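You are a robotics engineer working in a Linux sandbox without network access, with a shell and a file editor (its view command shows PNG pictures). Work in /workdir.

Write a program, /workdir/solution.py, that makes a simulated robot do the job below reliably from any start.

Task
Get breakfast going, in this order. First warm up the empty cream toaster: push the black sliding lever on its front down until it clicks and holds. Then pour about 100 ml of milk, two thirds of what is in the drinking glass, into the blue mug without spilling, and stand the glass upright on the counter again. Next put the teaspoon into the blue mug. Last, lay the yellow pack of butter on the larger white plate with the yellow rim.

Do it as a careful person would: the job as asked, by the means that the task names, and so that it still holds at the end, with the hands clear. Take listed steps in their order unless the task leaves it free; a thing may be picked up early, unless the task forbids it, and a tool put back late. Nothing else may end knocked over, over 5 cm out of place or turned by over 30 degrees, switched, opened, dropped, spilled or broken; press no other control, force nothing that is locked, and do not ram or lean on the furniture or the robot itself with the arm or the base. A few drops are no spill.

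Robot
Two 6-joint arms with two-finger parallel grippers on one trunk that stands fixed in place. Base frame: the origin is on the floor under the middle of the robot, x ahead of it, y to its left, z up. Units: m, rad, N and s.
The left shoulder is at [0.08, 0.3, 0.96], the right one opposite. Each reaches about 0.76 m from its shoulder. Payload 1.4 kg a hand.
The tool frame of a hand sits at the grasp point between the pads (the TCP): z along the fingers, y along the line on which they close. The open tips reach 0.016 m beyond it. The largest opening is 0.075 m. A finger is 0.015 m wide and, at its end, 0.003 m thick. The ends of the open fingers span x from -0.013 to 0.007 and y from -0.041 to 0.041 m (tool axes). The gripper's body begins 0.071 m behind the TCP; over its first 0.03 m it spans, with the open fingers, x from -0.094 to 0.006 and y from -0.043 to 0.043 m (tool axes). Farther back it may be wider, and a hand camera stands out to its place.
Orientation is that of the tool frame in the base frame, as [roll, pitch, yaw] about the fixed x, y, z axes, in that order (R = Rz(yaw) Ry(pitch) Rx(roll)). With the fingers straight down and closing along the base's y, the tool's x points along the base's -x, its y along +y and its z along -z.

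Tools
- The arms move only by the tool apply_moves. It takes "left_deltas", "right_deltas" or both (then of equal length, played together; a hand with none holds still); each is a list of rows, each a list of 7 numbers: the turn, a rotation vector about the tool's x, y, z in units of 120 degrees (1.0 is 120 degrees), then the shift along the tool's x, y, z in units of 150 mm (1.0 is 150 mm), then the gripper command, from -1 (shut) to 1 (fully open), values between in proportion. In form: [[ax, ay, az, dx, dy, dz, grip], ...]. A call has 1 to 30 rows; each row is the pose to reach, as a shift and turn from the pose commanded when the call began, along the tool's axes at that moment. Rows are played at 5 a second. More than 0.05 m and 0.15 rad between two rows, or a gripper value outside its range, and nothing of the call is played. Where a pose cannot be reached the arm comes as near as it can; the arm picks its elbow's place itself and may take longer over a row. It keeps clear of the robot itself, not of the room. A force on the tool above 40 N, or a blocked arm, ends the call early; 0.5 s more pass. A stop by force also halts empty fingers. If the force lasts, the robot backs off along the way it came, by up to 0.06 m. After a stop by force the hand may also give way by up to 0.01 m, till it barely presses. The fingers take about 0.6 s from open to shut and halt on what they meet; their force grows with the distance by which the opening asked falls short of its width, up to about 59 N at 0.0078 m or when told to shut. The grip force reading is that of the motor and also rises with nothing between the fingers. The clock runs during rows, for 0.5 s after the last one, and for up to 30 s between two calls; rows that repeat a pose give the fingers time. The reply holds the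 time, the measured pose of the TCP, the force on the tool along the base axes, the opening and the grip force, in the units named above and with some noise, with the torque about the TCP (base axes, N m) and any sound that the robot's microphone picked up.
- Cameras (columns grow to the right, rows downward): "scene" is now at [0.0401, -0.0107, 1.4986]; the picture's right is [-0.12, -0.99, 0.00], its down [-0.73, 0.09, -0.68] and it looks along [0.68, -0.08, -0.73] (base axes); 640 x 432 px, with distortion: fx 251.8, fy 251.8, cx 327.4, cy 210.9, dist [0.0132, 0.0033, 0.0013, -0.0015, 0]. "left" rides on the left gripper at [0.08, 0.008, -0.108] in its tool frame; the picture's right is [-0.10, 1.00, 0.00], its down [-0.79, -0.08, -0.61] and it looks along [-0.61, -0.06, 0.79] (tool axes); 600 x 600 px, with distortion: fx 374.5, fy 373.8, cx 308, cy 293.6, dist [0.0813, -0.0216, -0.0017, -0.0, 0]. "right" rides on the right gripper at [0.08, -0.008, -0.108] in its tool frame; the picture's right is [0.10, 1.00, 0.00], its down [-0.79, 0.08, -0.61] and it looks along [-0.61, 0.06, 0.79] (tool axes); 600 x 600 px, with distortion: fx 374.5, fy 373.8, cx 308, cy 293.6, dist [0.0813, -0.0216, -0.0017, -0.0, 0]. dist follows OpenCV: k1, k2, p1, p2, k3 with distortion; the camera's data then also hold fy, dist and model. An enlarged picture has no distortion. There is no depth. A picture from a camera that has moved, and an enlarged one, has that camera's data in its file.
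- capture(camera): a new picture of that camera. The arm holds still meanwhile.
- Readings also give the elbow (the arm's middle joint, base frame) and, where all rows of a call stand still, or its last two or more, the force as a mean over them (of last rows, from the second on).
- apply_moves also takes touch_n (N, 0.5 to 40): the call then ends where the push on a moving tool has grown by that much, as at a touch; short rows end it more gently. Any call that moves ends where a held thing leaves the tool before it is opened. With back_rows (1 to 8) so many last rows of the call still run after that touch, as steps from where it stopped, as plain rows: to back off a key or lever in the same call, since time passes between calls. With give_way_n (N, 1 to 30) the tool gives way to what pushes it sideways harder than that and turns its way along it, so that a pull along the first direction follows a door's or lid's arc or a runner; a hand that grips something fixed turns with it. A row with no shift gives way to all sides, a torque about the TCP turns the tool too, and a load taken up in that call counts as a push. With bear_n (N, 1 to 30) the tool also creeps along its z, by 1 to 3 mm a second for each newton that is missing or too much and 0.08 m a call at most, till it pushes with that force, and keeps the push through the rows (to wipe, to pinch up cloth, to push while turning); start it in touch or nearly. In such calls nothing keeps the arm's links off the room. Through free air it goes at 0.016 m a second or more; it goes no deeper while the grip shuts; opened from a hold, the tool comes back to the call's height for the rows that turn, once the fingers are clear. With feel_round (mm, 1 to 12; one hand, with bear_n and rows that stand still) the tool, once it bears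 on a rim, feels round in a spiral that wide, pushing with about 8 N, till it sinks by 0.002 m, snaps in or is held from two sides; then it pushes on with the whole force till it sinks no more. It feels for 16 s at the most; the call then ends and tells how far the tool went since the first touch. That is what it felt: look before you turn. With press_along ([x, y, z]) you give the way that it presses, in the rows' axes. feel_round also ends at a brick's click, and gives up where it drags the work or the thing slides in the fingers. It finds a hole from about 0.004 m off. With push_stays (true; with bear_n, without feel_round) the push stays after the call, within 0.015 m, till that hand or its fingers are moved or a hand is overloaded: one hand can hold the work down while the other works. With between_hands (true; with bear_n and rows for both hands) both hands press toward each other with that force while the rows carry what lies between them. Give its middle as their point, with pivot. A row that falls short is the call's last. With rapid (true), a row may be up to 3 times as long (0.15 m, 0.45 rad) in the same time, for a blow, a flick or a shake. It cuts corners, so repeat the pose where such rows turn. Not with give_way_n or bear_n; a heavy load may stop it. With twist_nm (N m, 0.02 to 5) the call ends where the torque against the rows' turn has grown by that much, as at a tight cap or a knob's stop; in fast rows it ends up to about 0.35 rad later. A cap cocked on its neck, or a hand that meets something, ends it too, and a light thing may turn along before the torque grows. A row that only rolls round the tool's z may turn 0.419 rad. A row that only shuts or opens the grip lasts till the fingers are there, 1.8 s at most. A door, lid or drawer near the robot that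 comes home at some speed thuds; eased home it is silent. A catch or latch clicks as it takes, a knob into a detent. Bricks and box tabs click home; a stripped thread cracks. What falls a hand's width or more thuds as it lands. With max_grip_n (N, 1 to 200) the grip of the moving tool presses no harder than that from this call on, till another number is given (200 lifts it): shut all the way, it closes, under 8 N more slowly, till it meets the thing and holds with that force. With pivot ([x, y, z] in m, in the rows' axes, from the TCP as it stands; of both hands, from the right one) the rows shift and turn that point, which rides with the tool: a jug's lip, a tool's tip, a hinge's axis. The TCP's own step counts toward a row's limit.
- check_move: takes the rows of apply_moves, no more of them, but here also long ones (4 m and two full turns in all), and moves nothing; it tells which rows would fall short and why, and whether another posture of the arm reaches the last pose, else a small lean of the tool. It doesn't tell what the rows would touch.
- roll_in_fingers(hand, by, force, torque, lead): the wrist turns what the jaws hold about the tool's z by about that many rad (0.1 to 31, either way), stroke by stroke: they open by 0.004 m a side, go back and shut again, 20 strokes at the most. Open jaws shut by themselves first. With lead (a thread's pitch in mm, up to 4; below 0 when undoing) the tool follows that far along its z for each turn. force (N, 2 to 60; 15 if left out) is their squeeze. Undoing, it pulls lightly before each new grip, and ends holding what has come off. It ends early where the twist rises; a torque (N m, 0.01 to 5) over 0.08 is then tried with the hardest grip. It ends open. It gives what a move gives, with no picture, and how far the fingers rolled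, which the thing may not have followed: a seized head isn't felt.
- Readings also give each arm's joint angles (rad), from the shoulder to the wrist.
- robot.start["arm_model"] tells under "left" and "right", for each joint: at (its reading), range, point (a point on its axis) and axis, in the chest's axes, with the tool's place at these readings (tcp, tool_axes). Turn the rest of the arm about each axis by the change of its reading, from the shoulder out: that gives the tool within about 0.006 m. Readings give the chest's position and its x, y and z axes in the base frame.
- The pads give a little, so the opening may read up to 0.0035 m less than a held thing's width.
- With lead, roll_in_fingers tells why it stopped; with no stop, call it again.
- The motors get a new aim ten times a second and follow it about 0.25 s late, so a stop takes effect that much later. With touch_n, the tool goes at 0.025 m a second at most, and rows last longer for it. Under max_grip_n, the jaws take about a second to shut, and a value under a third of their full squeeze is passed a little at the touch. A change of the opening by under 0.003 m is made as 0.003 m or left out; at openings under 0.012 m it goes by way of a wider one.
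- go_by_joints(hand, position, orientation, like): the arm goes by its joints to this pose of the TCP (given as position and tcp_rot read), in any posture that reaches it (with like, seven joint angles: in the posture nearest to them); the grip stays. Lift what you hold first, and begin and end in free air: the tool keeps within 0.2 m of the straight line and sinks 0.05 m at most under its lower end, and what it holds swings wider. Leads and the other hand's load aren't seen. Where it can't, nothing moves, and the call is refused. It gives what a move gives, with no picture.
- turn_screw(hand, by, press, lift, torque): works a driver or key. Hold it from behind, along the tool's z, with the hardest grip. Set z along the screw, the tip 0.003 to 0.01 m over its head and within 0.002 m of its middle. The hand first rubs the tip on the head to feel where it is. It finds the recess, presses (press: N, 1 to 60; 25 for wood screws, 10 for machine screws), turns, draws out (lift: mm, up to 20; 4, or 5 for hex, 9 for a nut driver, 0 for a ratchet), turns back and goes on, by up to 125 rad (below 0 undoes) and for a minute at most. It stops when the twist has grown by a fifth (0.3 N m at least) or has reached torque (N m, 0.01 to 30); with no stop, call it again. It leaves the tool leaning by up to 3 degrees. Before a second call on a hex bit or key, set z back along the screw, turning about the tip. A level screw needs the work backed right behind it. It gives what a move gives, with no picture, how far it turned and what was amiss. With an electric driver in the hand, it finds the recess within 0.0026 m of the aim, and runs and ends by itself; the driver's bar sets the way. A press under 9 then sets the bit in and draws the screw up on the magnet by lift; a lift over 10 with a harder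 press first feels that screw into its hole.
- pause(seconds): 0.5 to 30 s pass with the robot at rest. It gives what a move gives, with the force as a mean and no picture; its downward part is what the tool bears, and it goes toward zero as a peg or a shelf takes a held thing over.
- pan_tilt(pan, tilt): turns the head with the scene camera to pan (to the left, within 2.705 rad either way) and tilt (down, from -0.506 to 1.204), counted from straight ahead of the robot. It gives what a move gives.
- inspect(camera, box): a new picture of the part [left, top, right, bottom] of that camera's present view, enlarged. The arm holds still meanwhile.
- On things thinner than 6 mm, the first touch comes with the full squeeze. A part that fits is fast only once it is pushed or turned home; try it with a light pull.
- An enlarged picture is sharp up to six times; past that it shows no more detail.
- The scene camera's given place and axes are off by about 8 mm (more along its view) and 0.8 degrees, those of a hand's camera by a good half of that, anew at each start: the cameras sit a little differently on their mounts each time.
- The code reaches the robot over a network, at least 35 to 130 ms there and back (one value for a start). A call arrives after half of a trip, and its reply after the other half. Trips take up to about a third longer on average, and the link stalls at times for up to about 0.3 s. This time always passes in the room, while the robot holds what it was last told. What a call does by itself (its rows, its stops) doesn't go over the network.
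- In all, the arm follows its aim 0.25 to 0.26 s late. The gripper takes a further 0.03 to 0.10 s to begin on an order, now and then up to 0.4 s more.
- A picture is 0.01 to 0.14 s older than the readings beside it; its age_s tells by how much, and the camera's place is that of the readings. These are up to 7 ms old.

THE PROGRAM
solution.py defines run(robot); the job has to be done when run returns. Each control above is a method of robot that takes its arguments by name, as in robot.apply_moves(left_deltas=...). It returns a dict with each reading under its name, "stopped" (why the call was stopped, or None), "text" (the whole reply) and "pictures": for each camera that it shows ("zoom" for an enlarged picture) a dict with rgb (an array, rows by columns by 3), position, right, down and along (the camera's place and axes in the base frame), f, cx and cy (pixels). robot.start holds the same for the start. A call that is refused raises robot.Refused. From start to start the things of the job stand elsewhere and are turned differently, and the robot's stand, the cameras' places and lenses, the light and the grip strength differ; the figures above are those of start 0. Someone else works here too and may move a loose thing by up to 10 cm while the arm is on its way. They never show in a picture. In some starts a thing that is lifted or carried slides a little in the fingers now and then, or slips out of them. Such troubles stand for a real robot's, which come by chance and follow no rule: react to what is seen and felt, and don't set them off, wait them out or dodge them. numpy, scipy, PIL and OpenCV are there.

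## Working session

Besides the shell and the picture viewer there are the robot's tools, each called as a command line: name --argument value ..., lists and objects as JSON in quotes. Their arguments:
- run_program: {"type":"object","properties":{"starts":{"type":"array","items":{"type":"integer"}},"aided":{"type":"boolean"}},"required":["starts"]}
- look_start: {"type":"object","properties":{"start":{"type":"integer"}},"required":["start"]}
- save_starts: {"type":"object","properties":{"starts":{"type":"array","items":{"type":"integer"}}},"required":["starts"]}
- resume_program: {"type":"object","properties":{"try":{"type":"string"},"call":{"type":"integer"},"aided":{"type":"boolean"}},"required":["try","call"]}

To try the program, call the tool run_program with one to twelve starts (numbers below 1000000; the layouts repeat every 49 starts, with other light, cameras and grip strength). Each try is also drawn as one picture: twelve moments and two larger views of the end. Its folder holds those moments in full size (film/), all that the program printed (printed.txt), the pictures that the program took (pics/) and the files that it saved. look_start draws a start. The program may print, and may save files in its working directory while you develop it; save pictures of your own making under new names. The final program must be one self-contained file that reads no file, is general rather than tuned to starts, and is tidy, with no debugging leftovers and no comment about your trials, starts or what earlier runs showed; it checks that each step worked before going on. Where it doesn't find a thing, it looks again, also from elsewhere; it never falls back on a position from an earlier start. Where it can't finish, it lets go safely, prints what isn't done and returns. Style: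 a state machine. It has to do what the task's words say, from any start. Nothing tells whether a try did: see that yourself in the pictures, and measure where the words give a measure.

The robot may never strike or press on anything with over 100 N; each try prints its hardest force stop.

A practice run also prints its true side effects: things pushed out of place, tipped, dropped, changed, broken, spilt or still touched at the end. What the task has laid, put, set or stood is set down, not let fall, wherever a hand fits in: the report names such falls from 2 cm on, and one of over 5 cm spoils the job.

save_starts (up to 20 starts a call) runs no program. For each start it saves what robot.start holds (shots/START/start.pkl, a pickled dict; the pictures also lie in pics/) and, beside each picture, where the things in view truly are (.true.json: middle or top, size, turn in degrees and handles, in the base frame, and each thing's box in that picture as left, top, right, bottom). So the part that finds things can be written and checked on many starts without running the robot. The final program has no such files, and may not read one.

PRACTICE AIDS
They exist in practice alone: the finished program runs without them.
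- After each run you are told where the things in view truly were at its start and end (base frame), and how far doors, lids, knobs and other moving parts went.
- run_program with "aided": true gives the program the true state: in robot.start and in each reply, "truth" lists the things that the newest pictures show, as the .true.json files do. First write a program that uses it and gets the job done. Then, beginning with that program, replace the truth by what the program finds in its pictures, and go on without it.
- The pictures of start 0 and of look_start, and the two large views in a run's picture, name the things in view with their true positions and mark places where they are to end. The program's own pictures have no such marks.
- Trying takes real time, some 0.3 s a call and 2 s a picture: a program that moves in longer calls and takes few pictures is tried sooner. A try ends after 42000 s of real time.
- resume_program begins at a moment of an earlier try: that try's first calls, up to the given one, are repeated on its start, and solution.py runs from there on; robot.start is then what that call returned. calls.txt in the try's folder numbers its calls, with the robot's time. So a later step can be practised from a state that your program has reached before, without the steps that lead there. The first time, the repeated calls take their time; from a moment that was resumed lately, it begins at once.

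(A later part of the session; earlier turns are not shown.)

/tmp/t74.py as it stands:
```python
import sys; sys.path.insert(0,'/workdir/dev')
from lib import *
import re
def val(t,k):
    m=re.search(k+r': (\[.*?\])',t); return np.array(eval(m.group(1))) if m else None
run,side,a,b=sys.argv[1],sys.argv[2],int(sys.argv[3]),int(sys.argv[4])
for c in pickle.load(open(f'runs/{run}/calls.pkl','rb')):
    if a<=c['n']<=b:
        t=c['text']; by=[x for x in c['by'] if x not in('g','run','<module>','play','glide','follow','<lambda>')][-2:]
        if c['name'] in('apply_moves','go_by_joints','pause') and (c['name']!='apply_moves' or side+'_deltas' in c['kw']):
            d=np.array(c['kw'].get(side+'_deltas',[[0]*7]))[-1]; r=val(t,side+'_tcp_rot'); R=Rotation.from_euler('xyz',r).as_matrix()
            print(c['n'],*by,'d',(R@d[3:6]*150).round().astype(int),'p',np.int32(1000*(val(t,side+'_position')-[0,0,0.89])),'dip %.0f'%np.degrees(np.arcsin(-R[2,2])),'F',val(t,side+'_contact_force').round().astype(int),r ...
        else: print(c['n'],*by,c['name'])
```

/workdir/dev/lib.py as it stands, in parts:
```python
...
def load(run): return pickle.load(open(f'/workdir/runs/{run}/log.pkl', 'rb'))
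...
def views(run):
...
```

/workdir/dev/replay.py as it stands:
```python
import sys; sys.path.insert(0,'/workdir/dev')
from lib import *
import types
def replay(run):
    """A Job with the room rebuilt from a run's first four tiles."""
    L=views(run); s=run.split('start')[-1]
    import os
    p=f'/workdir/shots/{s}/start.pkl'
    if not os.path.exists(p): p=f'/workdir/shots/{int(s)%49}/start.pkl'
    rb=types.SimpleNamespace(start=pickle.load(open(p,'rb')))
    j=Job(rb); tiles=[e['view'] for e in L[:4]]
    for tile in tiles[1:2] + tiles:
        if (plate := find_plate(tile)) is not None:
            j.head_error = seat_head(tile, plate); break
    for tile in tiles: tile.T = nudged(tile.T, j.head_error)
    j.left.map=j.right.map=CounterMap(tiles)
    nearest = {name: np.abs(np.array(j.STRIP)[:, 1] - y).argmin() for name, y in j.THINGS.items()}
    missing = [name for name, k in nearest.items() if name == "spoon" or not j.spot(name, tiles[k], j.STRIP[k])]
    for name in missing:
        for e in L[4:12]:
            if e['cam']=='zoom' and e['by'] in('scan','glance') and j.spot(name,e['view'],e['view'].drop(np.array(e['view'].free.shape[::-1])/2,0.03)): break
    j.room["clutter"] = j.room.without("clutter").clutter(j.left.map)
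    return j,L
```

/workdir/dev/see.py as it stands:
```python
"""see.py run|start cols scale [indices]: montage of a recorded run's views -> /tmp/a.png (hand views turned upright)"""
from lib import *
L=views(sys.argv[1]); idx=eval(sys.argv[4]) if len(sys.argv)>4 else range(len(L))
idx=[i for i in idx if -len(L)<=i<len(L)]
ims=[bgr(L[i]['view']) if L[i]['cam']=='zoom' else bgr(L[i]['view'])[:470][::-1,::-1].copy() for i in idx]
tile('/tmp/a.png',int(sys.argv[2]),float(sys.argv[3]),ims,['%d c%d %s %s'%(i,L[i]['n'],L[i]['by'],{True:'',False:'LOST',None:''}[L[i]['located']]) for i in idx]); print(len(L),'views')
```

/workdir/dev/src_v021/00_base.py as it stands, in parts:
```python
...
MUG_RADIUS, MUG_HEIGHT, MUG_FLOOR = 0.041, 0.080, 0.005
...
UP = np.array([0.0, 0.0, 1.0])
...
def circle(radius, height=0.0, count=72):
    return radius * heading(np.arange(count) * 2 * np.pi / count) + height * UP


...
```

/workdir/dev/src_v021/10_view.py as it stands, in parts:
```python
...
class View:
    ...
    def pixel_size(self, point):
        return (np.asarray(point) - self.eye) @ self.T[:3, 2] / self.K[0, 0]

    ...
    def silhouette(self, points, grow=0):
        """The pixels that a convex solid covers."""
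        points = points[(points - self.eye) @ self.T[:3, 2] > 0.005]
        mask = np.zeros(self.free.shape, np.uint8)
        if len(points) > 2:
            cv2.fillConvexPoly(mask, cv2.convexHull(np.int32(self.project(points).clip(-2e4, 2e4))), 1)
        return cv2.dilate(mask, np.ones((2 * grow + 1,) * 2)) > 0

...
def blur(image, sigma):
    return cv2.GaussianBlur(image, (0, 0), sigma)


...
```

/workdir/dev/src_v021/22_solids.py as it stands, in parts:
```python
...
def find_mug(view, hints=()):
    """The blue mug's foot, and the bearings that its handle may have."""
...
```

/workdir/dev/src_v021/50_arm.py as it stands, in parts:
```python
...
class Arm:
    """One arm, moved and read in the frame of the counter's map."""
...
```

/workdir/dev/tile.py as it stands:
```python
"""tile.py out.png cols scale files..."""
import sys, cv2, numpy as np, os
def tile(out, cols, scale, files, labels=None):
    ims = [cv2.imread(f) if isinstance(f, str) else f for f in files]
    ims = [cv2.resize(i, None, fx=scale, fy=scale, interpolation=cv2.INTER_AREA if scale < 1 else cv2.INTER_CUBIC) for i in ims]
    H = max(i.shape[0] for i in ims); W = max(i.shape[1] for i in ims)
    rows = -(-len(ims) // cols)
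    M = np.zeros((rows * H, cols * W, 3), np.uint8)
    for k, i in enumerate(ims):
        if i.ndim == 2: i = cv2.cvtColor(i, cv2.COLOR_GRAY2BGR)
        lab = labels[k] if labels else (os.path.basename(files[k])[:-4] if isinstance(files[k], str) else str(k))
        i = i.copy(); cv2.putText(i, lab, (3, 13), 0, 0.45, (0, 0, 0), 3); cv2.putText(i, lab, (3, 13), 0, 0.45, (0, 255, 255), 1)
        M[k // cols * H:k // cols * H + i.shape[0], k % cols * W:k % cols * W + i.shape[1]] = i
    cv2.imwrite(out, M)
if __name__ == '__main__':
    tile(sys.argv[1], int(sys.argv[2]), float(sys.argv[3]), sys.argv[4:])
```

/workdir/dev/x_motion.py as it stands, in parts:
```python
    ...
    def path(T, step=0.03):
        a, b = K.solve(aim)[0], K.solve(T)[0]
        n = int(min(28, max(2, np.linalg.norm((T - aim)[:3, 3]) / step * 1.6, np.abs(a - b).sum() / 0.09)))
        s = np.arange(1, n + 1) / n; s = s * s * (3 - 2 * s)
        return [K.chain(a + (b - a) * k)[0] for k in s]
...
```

View /tmp/a.png

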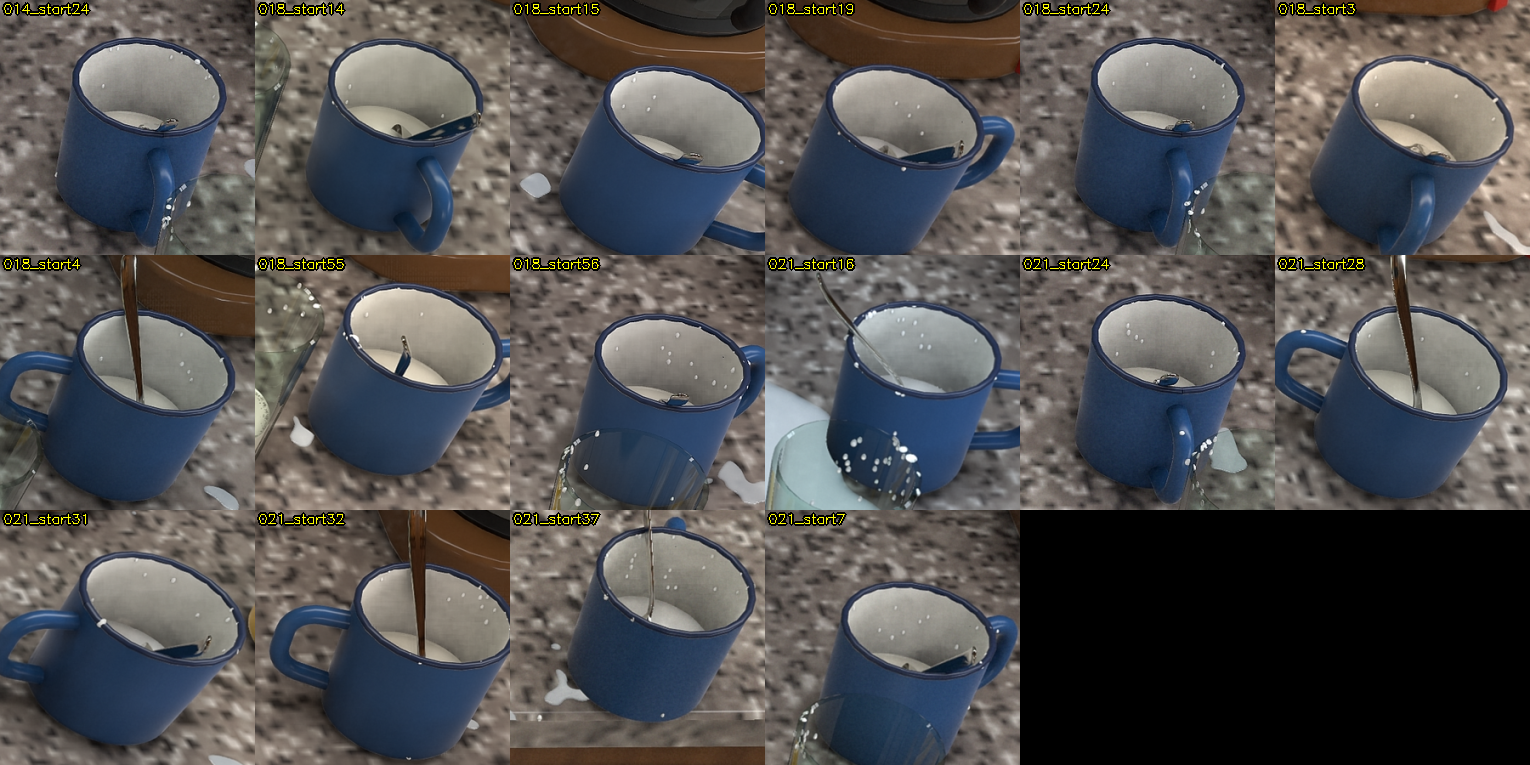

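```bash
cd /workdir && cat /tmp/t71.py; cat > /tmp/t82.py <<'E'
import sys,glob,os; sys.path.insert(0,'/workdir/dev')
from lib import *
def dk(view, foot, th):
    size, grey = view.pixel_size(foot + MUG_HEIGHT * UP), blur(view.grey, 0.7)
    inside = view.silhouette(circle(MUG_RADIUS - 0.007, MUG_HEIGHT) + foot) & view.free
    beside = cv2.morphologyEx(grey * inside, cv2.MORPH_CLOSE, np.ones((int(0.014 / size),) * 2))
    return (inside & (grey < th * beside)).sum() * size ** 2*1e6
for f in sorted(glob.glob('runs/01[48]_start*/log.pkl')+glob.glob('runs/021_start*/log.pkl')):
    run=f.split('/')[1]; L=views(run)
    k=[i for i,e in enumerate(L) if e['by']=='put_spoon']
    if not k: continue
    a=[e for e in L[k[0]:] if e['by']=='spoon_is_in']; b=[e for e in L[:k[0]] if e['by']=='spoon_is_in']
    if not a: continue
    out=[]
    for e in b[-2:]+a[:1]:
        v=e['view']; m=find_mug(v)[0]
        out.append([int(dk(v,m,th)) for th in (0.7,0.8,0.85,0.9)])
    print(run,out)
E
python3 /tmp/t82.py; cat runs/021_start14/printed.txt runs/021_start37/printed.txt | cut -c1-200;  python3 - <<'E'
import sys; sys.path.insert(0,'dev')
from lib import *
for r in ('021_start14','021_start37'):
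    L=load(r)
    print([(i,e['n'],e['by'][:5],e['cam'][0]) for i,e in enumerate(L) if e['by'][:5] not in ('weigh','set_d','pour_')][:70])
E
```

```text
import sys; sys.path.insert(0,'/workdir/dev')
from replay import *
run=sys.argv[1]; j,L=replay(run); plate=j.place('plate'); off=plate-np.array([*truth_of(L[1]['truth'],'plate')['centre'][:2],COUNTER])
ims=[];names=[]
for i in eval(sys.argv[2]):
    e=L[i]; t=truth_of(e['truth'],'teaspoon'); v=e['view']; im=bgr(v)
    if t:
        c=np.array(t['centre'])+off; T=lying([*c[:2],np.radians(t['yaw'])])
        f=find_spoon(v,c,0.03,0.0,T)
        if f is not None:
            dots(im,v.project(carry(f,spoon_balls()[:,:3])),r=1)
        print(i,e['cam'],e['by'],e['located'],t['centre'],t['yaw'],None if f is None else (np.int32(1000*(f[:3,3]-T[:3,3])),np.degrees(wrap(bearing(f[:3,0])-np.radians(t['yaw']))).round()), 'tcp in spoon',np.int32(1000*carry(inverse(T),e['pose'][:3,3])) if 'pose' in e else '')
    ims.append(cv2.resize(im,(600,600 if e['cam']!='zoom' else 408))); names.append('%d %s'%(i,e['by']))
ims=[np.pad(i,((0,600-i.shape[0]),(0,0),(0,0))) for i in ims]
tile('/tmp/a.png',4,0.8,ims,names)
014_start24 [[10, 49, 76, 126], [70, 198, 292, 434]]
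018_start14 [[29, 120, 198, 348], [30, 131, 200, 350], [117, 226, 318, 446]]
018_start15 [[25, 81, 184, 378], [99, 253, 416, 570]]
018_start19 [[27, 104, 169, 278], [22, 99, 179, 330], [101, 322, 439, 622]]
018_start24 [[5, 46, 73, 160], [40, 161, 247, 467]]
018_start3 [[67, 155, 221, 390], [151, 301, 412, 584]]
018_start4 [[14, 108, 169, 343], [236, 360, 445, 642]]
018_start55 [[29, 124, 179, 294], [87, 174, 242, 374]]
018_start56 [[8, 90, 151, 286], [42, 217, 369, 584]]
021_start16 [[2, 38, 120, 238], [2, 60, 198, 399]]
021_start24 [[10, 79, 167, 285], [52, 251, 402, 556]]
021_start28 [[45, 142, 231, 382], [246, 429, 625, 820]]
021_start31 [[46, 105, 163, 271], [77, 187, 278, 405]]
021_start32 [[20, 115, 192, 315], [253, 402, 497, 644]]
021_start37 [[64, 246, 387, 652], [113, 328, 559, 893]]
021_start7 [[2, 85, 192, 486], [89, 269, 430, 857]]
[32 stopped: stopped in row 5 (left hand): the force on the tool passed its limit at 44 N (the readings are from after the stop); the commanded pose is now the measured one] press_lever: the left arm 
glass 65.4 twice(3,3) slid 7 slid 9 left 59/53 slid 8 dark 18 [86 heard: pop] take_spoon: the spoon is not seen where it was
dark 17 take_spoon: the fingers missed the spoon
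dark 16 take_spoon: the fingers missed the spoon
dark 17 take_spoon: there is no way to take the spoon
dark 19 take_spoon: there is no way to take the spoon
dark 19 take_spoon: there is no way to take the spoon
dark 17 Not done: put the teaspoon into the mug
Not done: lay the butter on the plate
lost 3/24 survey: the spoon is not to be seen
survey: the spoon is not to be seen
glass 67.5 left 56/52 [161 heard: pop] dark 65 spoon 4.9 pass 3.1 dark 113 butter 60.7 lost 3/43 
[(0, 5, 'surve', 'z'), (1, 6, 'surve', 'z'), (2, 7, 'surve', 'z'), (3, 8, 'surve', 'z'), (4, 9, 'scan', 'z'), (5, 10, 'toast', 'z'), (6, 13, 'ready', 'l'), (7, 16, 'press', 'l'), (8, 19, 'press', 'l'), (9, 35, 'toast', 'z'), (10, 36, 'glanc', 'z'), (11, 37, 'glanc', 'z'), (12, 40, 'ready', 'r'), (13, 42, 'appro', 'r'), (14, 44, 'appro', 'r'), (15, 49, 'appro', 'r'), (16, 51, 'hold', 'r'), (25, 79, 'glanc', 'z'), (26, 80, 'glanc', 'z'), (27, 81, 'spoon', 'z'), (28, 82, 'glanc', 'z'), (29, 83, 'glanc', 'z'), (30, 84, 'glanc', 'z'), (31, 87, 'appro', 'l'), (32, 89, 'appro', 'l'), (33, 91, 'glanc', 'z'), (34, 92, 'spoon', 'z'), (35, 93, 'glanc', 'z'), (36, 94, 'glanc', 'z'), (37, 95, 'glanc', 'z'), (38, 97, 'appro', 'l'), (39, 99, 'appro', 'l'), (40, 102, 'appro', 'l'), (41, 107, 'glanc', 'z'), (42, 108, 'spoon', 'z'), (43, 109, 'glanc', 'z'), (44, 110, 'glanc', 'z'), (45, 111, 'glanc', 'z'), (46, 113, 'appro', 'l'), (47, 115, 'appro', 'l'), (48, 121, 'appro', 'l'), (49, 127, 'glanc', 'z'), (50, 128, 'spoon', 'z'), (51, 129, 'glanc', 'z'), (52, 130, 'glanc', 'z'), (53, 131, 'glanc', 'z'), (54, 132, 'scan', 'z'), (55, 133, 'scan', 'z'), (56, 134, 'scan', 'z'), (57, 135, 'scan', 'z'), (58, 136, 'glanc', 'z'), (59, 137, 'spoon', 'z'), (60, 138, 'glanc', 'z'), (61, 139, 'glanc', 'z'), (62, 140, 'glanc', 'z'), (63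, 141, 'glanc', 'z'), (64, 142, 'spoon', 'z'), (65, 143, 'glanc', 'z'), (66, 144, 'glanc', 'z'), (67, 145, 'glanc', 'z'), (68, 146, 'glanc', 'z'), (69, 147, 'spoon', 'z'), (70, 148, 'glanc', 'z'), (71, 149, 'glanc', 'z'), (72, 150, 'glanc', 'z')]
[(0, 5, 'surve', 'z'), (1, 6, 'surve', 'z'), (2, 7, 'surve', 'z'), (3, 8, 'surve', 'z'), (4, 9, 'scan', 'z'), (5, 10, 'scan', 'z'), (6, 11, 'scan', 'z'), (7, 12, 'scan', 'z'), (8, 13, 'scan', 'z'), (9, 14, 'scan', 'z'), (10, 15, 'scan', 'z'), (11, 16, 'scan', 'z'), (12, 17, 'scan', 'z'), (13, 18, 'scan', 'z'), (14, 19, 'scan', 'z'), (15, 20, 'scan', 'z'), (16, 21, 'scan', 'z'), (17, 22, 'scan', 'z'), (18, 24, 'seek', 'l'), (19, 27, 'seek', 'l'), (20, 30, 'seek', 'l'), (21, 33, 'seek', 'l'), (22, 36, 'seek', 'l'), (23, 39, 'seek', 'l'), (24, 41, 'surve', 'z'), (25, 42, 'surve', 'z'), (26, 43, 'surve', 'z'), (27, 44, 'surve', 'z'), (28, 45, 'scan', 'z'), (29, 46, 'scan', 'z'), (30, 47, 'scan', 'z'), (31, 48, 'scan', 'z'), (32, 49, 'scan', 'z'), (33, 50, 'scan', 'z'), (34, 51, 'scan', 'z'), (35, 52, 'scan', 'z'), (36, 53, 'scan', 'z'), (37, 54, 'scan', 'z'), (38, 55, 'scan', 'z'), (39, 56, 'scan', 'z'), (40, 57, 'scan', 'z'), (41, 58, 'scan', 'z'), (42, 60, 'seek', 'l'), (43, 63, 'seek', 'l'), (44, 66, 'seek', 'l'), (45, 69, 'seek', 'l'), (46, 72, 'seek', 'l'), (47, 75, 'seek', 'l'), (48, 77, 'surve', 'z'), (49, 78, 'surve', 'z'), (50, 79, 'surve', 'z'), (51, 80, 'surve', 'z'), (52, 81, 'scan', 'z'), (53, 82, 'scan', 'z'), (54, 83, 'scan', 'z'), (55, 84, 'scan', 'z'), (56, 85, 'scan', 'z'), (57, 86, 'toast', 'z'), (58, 89, 'ready', 'l'), (59, 92, 'press', 'l'), (60, 95, 'press', 'l'), (61, 122, 'toast', 'z'), (62, 123, 'glanc', 'z'), (63, 124, 'glanc', 'z'), (64, 128, 'ready', 'r'), (65, 130, 'appro', 'r'), (66, 132, 'appro', 'r'),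 (67, 137, 'appro', 'r'), (68, 140, 'hold', 'r'), (77, 162, 'glanc', 'z')]
```

```bash
cd /workdir && python3 /tmp/t71.py 021_start14 "[30,31,32,37,38,39,40,45,46,47,48,53]"; python3 /tmp/t74.py 021_start14 left 85 126 | grep -v zoom
```

```text
30 zoom glance None [0.588, 0.274, 0.897] -55.0 (array([ 1, -1,  0], dtype=int32), np.float64(1.0)) tcp in spoon 
31 left approach True [0.588, 0.274, 0.897] -55.0 (array([ 1, -1,  0], dtype=int32), np.float64(0.0)) tcp in spoon [-44 -28 124]
32 left approach True [0.653, 0.208, 0.897] -55.0 (array([ 0, -1,  0], dtype=int32), np.float64(0.0)) tcp in spoon [-116  -29   74]
37 zoom glance None [0.653, 0.208, 0.897] -55.0 (array([ 0, -1,  0], dtype=int32), np.float64(-0.0)) tcp in spoon 
38 left approach True [0.653, 0.208, 0.897] -55.0 (array([ 3, -4,  0], dtype=int32), np.float64(1.0)) tcp in spoon [-84 -31  94]
39 left approach True [0.653, 0.208, 0.897] -55.0 (array([ 1, -2,  0], dtype=int32), np.float64(1.0)) tcp in spoon [-39 -17  55]
40 left approach True [0.653, 0.208, 0.897] -55.0 (array([ 0, -1,  0], dtype=int32), np.float64(0.0)) tcp in spoon [-7 -4 17]
45 zoom glance None [0.65, 0.203, 0.897] -64.0 (array([-1,  5,  0], dtype=int32), np.float64(5.0)) tcp in spoon 
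46 left approach True [0.65, 0.203, 0.897] -64.0 (array([0, 0, 0], dtype=int32), np.float64(1.0)) tcp in spoon [-77 -43 100]
47 left approach True [0.65, 0.203, 0.897] -64.0 (array([0, 0, 0], dtype=int32), np.float64(1.0)) tcp in spoon [-40 -21  56]
48 left approach True [0.65, 0.203, 0.897] -64.0 (array([0, 4, 0], dtype=int32), np.float64(3.0)) tcp in spoon [-8 -6 18]
53 zoom glance None [0.644, 0.199, 0.897] -63.0 None tcp in spoon 
85 approach grip d [0 0 0] p [240 506 108] dip 78 F [0 0 0] 0.024
86 approach travel d [-283 -230  -73] p [542 292 119] dip 68 F [-6  0 -3] 0.024 heard: pop
87 look picture capture
88 approach go d [ 21 -11 -55] p [565 285  69] dip 67 F [ 0 -1  2] 0.024
89 look picture capture
90 park travel d [-125 -356  118] p [245 505 108] dip 77 F [2 2 2] 0.024
96 approach travel d [-274 -317  -65] p [583 257  88] dip 46 F [-10   0  -3] 0.024
97 look picture capture
98 approach go d [ 38 -27 -42] p [620 229  49] dip 46 F [-5  0 -1] 0.024
99 look picture capture
100 approach settle d [ 0  1 -3] p [621 229  46] dip 46 F [-4  0  0] 0.024
101 enter proceed d [ 29 -20 -35] p [650 210  11] dip 46 F [-6  1  0] 0.024
102 look picture capture
103 hold grip d [0 0 0] p [652 209  12] dip 46 F [1 1 1] 0.0018
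104 let_go grip d [0 0 0] p [652 209  12] dip 46 F [2 0 0] 0.0238
105 recover let_go d [-27  21  36] p [628 228  38] dip 46 F [ 6 -1  0] 0.0238
106 park travel d [-178 -320  303] p [246 504 106] dip 77 F [3 2 0] 0.0238
112 approach travel d [-296 -288 -100] p [581 252  94] dip 50 F [-6  1 -2] 0.0238
113 look picture capture
114 approach go d [ 35 -27 -45] p [618 228  50] dip 50 F [-7  1 -1] 0.0238
115 look picture capture
116 approach settle d [ 2 -2 -2] p [621 227  49] dip 50 F [-6  2 -2] 0.0238
117 approach settle d [ 0 -1  0] p [622 225  50] dip 49 F [-3  1  0] 0.0238
118 approach settle d [-1  0 -1] p [623 225  50] dip 49 F [0 1 1] 0.0238
119 approach settle d [-2  0 -1] p [622 225  48] dip 49 F [-8  1 -2] 0.0238
120 enter proceed d [ 27 -19 -37] p [645 206  13] dip 50 F [-7  2 -1] 0.0238
121 look picture capture
122 enter settle d [ 3  1 -1] p [647 206  13] dip 50 F [-8  2  0] 0.0238
123 hold grip d [0 0 0] p [651 205  13] dip 49 F [-7  1  0] 0.0016
124 let_go grip d [0 0 0] p [651 205  13] dip 49 F [0 0 2] 0.0237
125 recover let_go d [-25  21  38] p [628 223  37] dip 50 F [10  0  1] 0.0237
126 park travel d [-133 -360  285] p [246 504 106] dip 77 F [4 2 3] 0.0237
```

View /tmp/a.png

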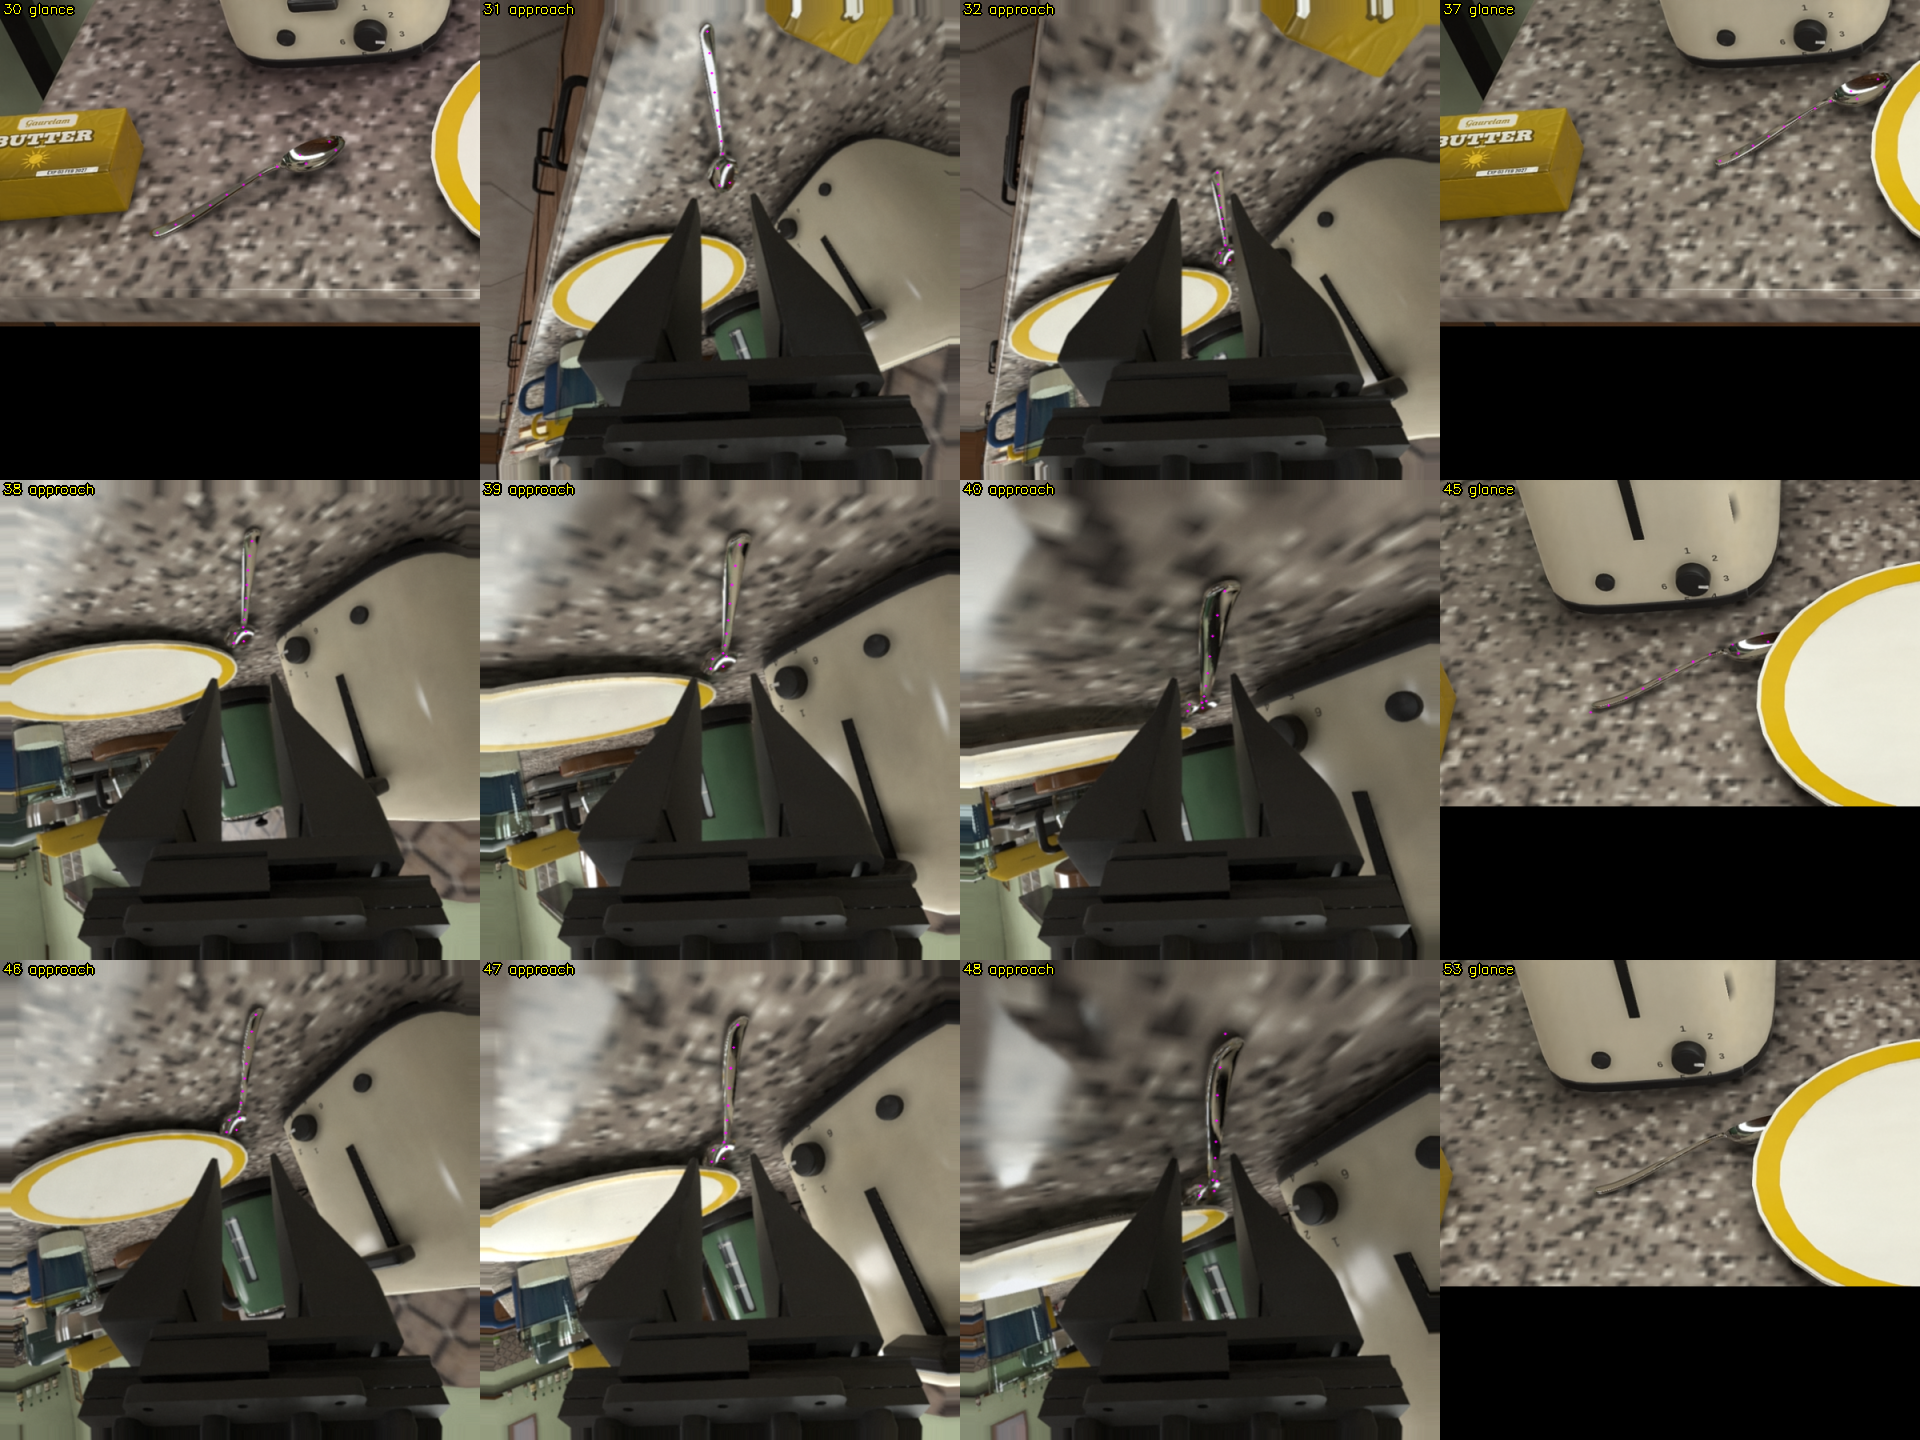

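```bash
cd /workdir && cat /tmp/t72.py /tmp/t73.py; python3 dev/see.py 021_start37 3 0.9 "[4,5,18,19,20,21,55,56,23]"; cp /tmp/a.png /tmp/b.png; python3 dev/see.py 021_start16 3 0.9 "[58,62,63,64,72,73]"
```

```text
import sys; sys.path.insert(0,'/workdir/dev')
from replay import *
for run in sys.argv[1:]:
    L=views(run); tiles=[e['view'] for e in L[:4]]; o=[]
    for i,e in enumerate(L[:90]):
        t=truth_of(e['truth'],'teaspoon'); v=e['view']
        if e['cam']=='zoom' and e['by'] in('glance','scan') and i>=4 and t:
            p=find_plate(v); tp=truth_of(e['truth'],'plate')
            if p is not None and tp: off=p-np.array([*tp['centre'][:2],COUNTER])
        if t and e['by']=='approach' and e['opening']<0.03 and t['centre'][2]<0.91:
            c=np.array(t['centre'])+off; lift=0.007*(t['centre'][2]>0.901); x=[*c[:2],np.radians(t['yaw'])]
            f,s=fit_spoon(v,[x],lift); sc=spoon_match(v,blur(steel(v),0.8),f)
            # the best likeness of a place 2 cm aside
            side=0.02*heading(x[2]+np.pi/2); g=[spoon_match(v,blur(steel(v),0.8),fit_spoon(v,[[x[0]+k*side[0],x[1]+k*side[1],x[2]]],lift)[0]) for k in (-1.5,1.5)]
            o.append('%d: %.2f %.2f (%.0f; %.2f)'%(i,*sc,1000*moved(f,lying(x,lift)),max(a.mean() for a in g)))
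    print(run,*o,flush=True)
import sys; sys.path.insert(0,'/workdir/dev')
from replay import *
G=find_spoon.__globals__; old=G['fit_spoon']; S=[]
def f2(*a):
    r=old(*a); S.append(r); return r
G['fit_spoon']=f2
for run in sys.argv[1:]:
    L=views(run); o=[]; off=None
    for i,e in enumerate(L[:90]):
        t=truth_of(e['truth'],'teaspoon'); v=e['view']
        if e['cam']=='zoom' and i>=4 and t and t['centre'][2]<0.91:
            p=find_plate(v); tp=truth_of(e['truth'],'plate')
            if p is not None and tp: off=p-np.array([*tp['centre'][:2],COUNTER])
            c=np.array(t['centre'])+(0 if off is None else off)
            px=v.project(c)
            if not (100<px[0]<540 and 80<px[1]<350) or e['by'] not in('scan','glance'): continue
            lift=0.007*(t['centre'][2]>0.901); T=lying([*c[:2],np.radians(t['yaw'])],lift)
            r=find_spoon(v,c,0.12,lift,None)
            o.append('%d: %.2f %.2f (%.0f)'%(i,*S[-1][1],1000*moved(S[-1][0],T)))
    print(run,*o,flush=True)
106 views
112 views
```

```bash
cd /workdir
ls -la /tmp/a.png /tmp/b.png
```

```text
-rw-r--r-- 1 agent agent 1950968 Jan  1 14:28 /tmp/a.png
-rw-r--r-- 1 agent agent 3092492 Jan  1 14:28 /tmp/b.png
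```

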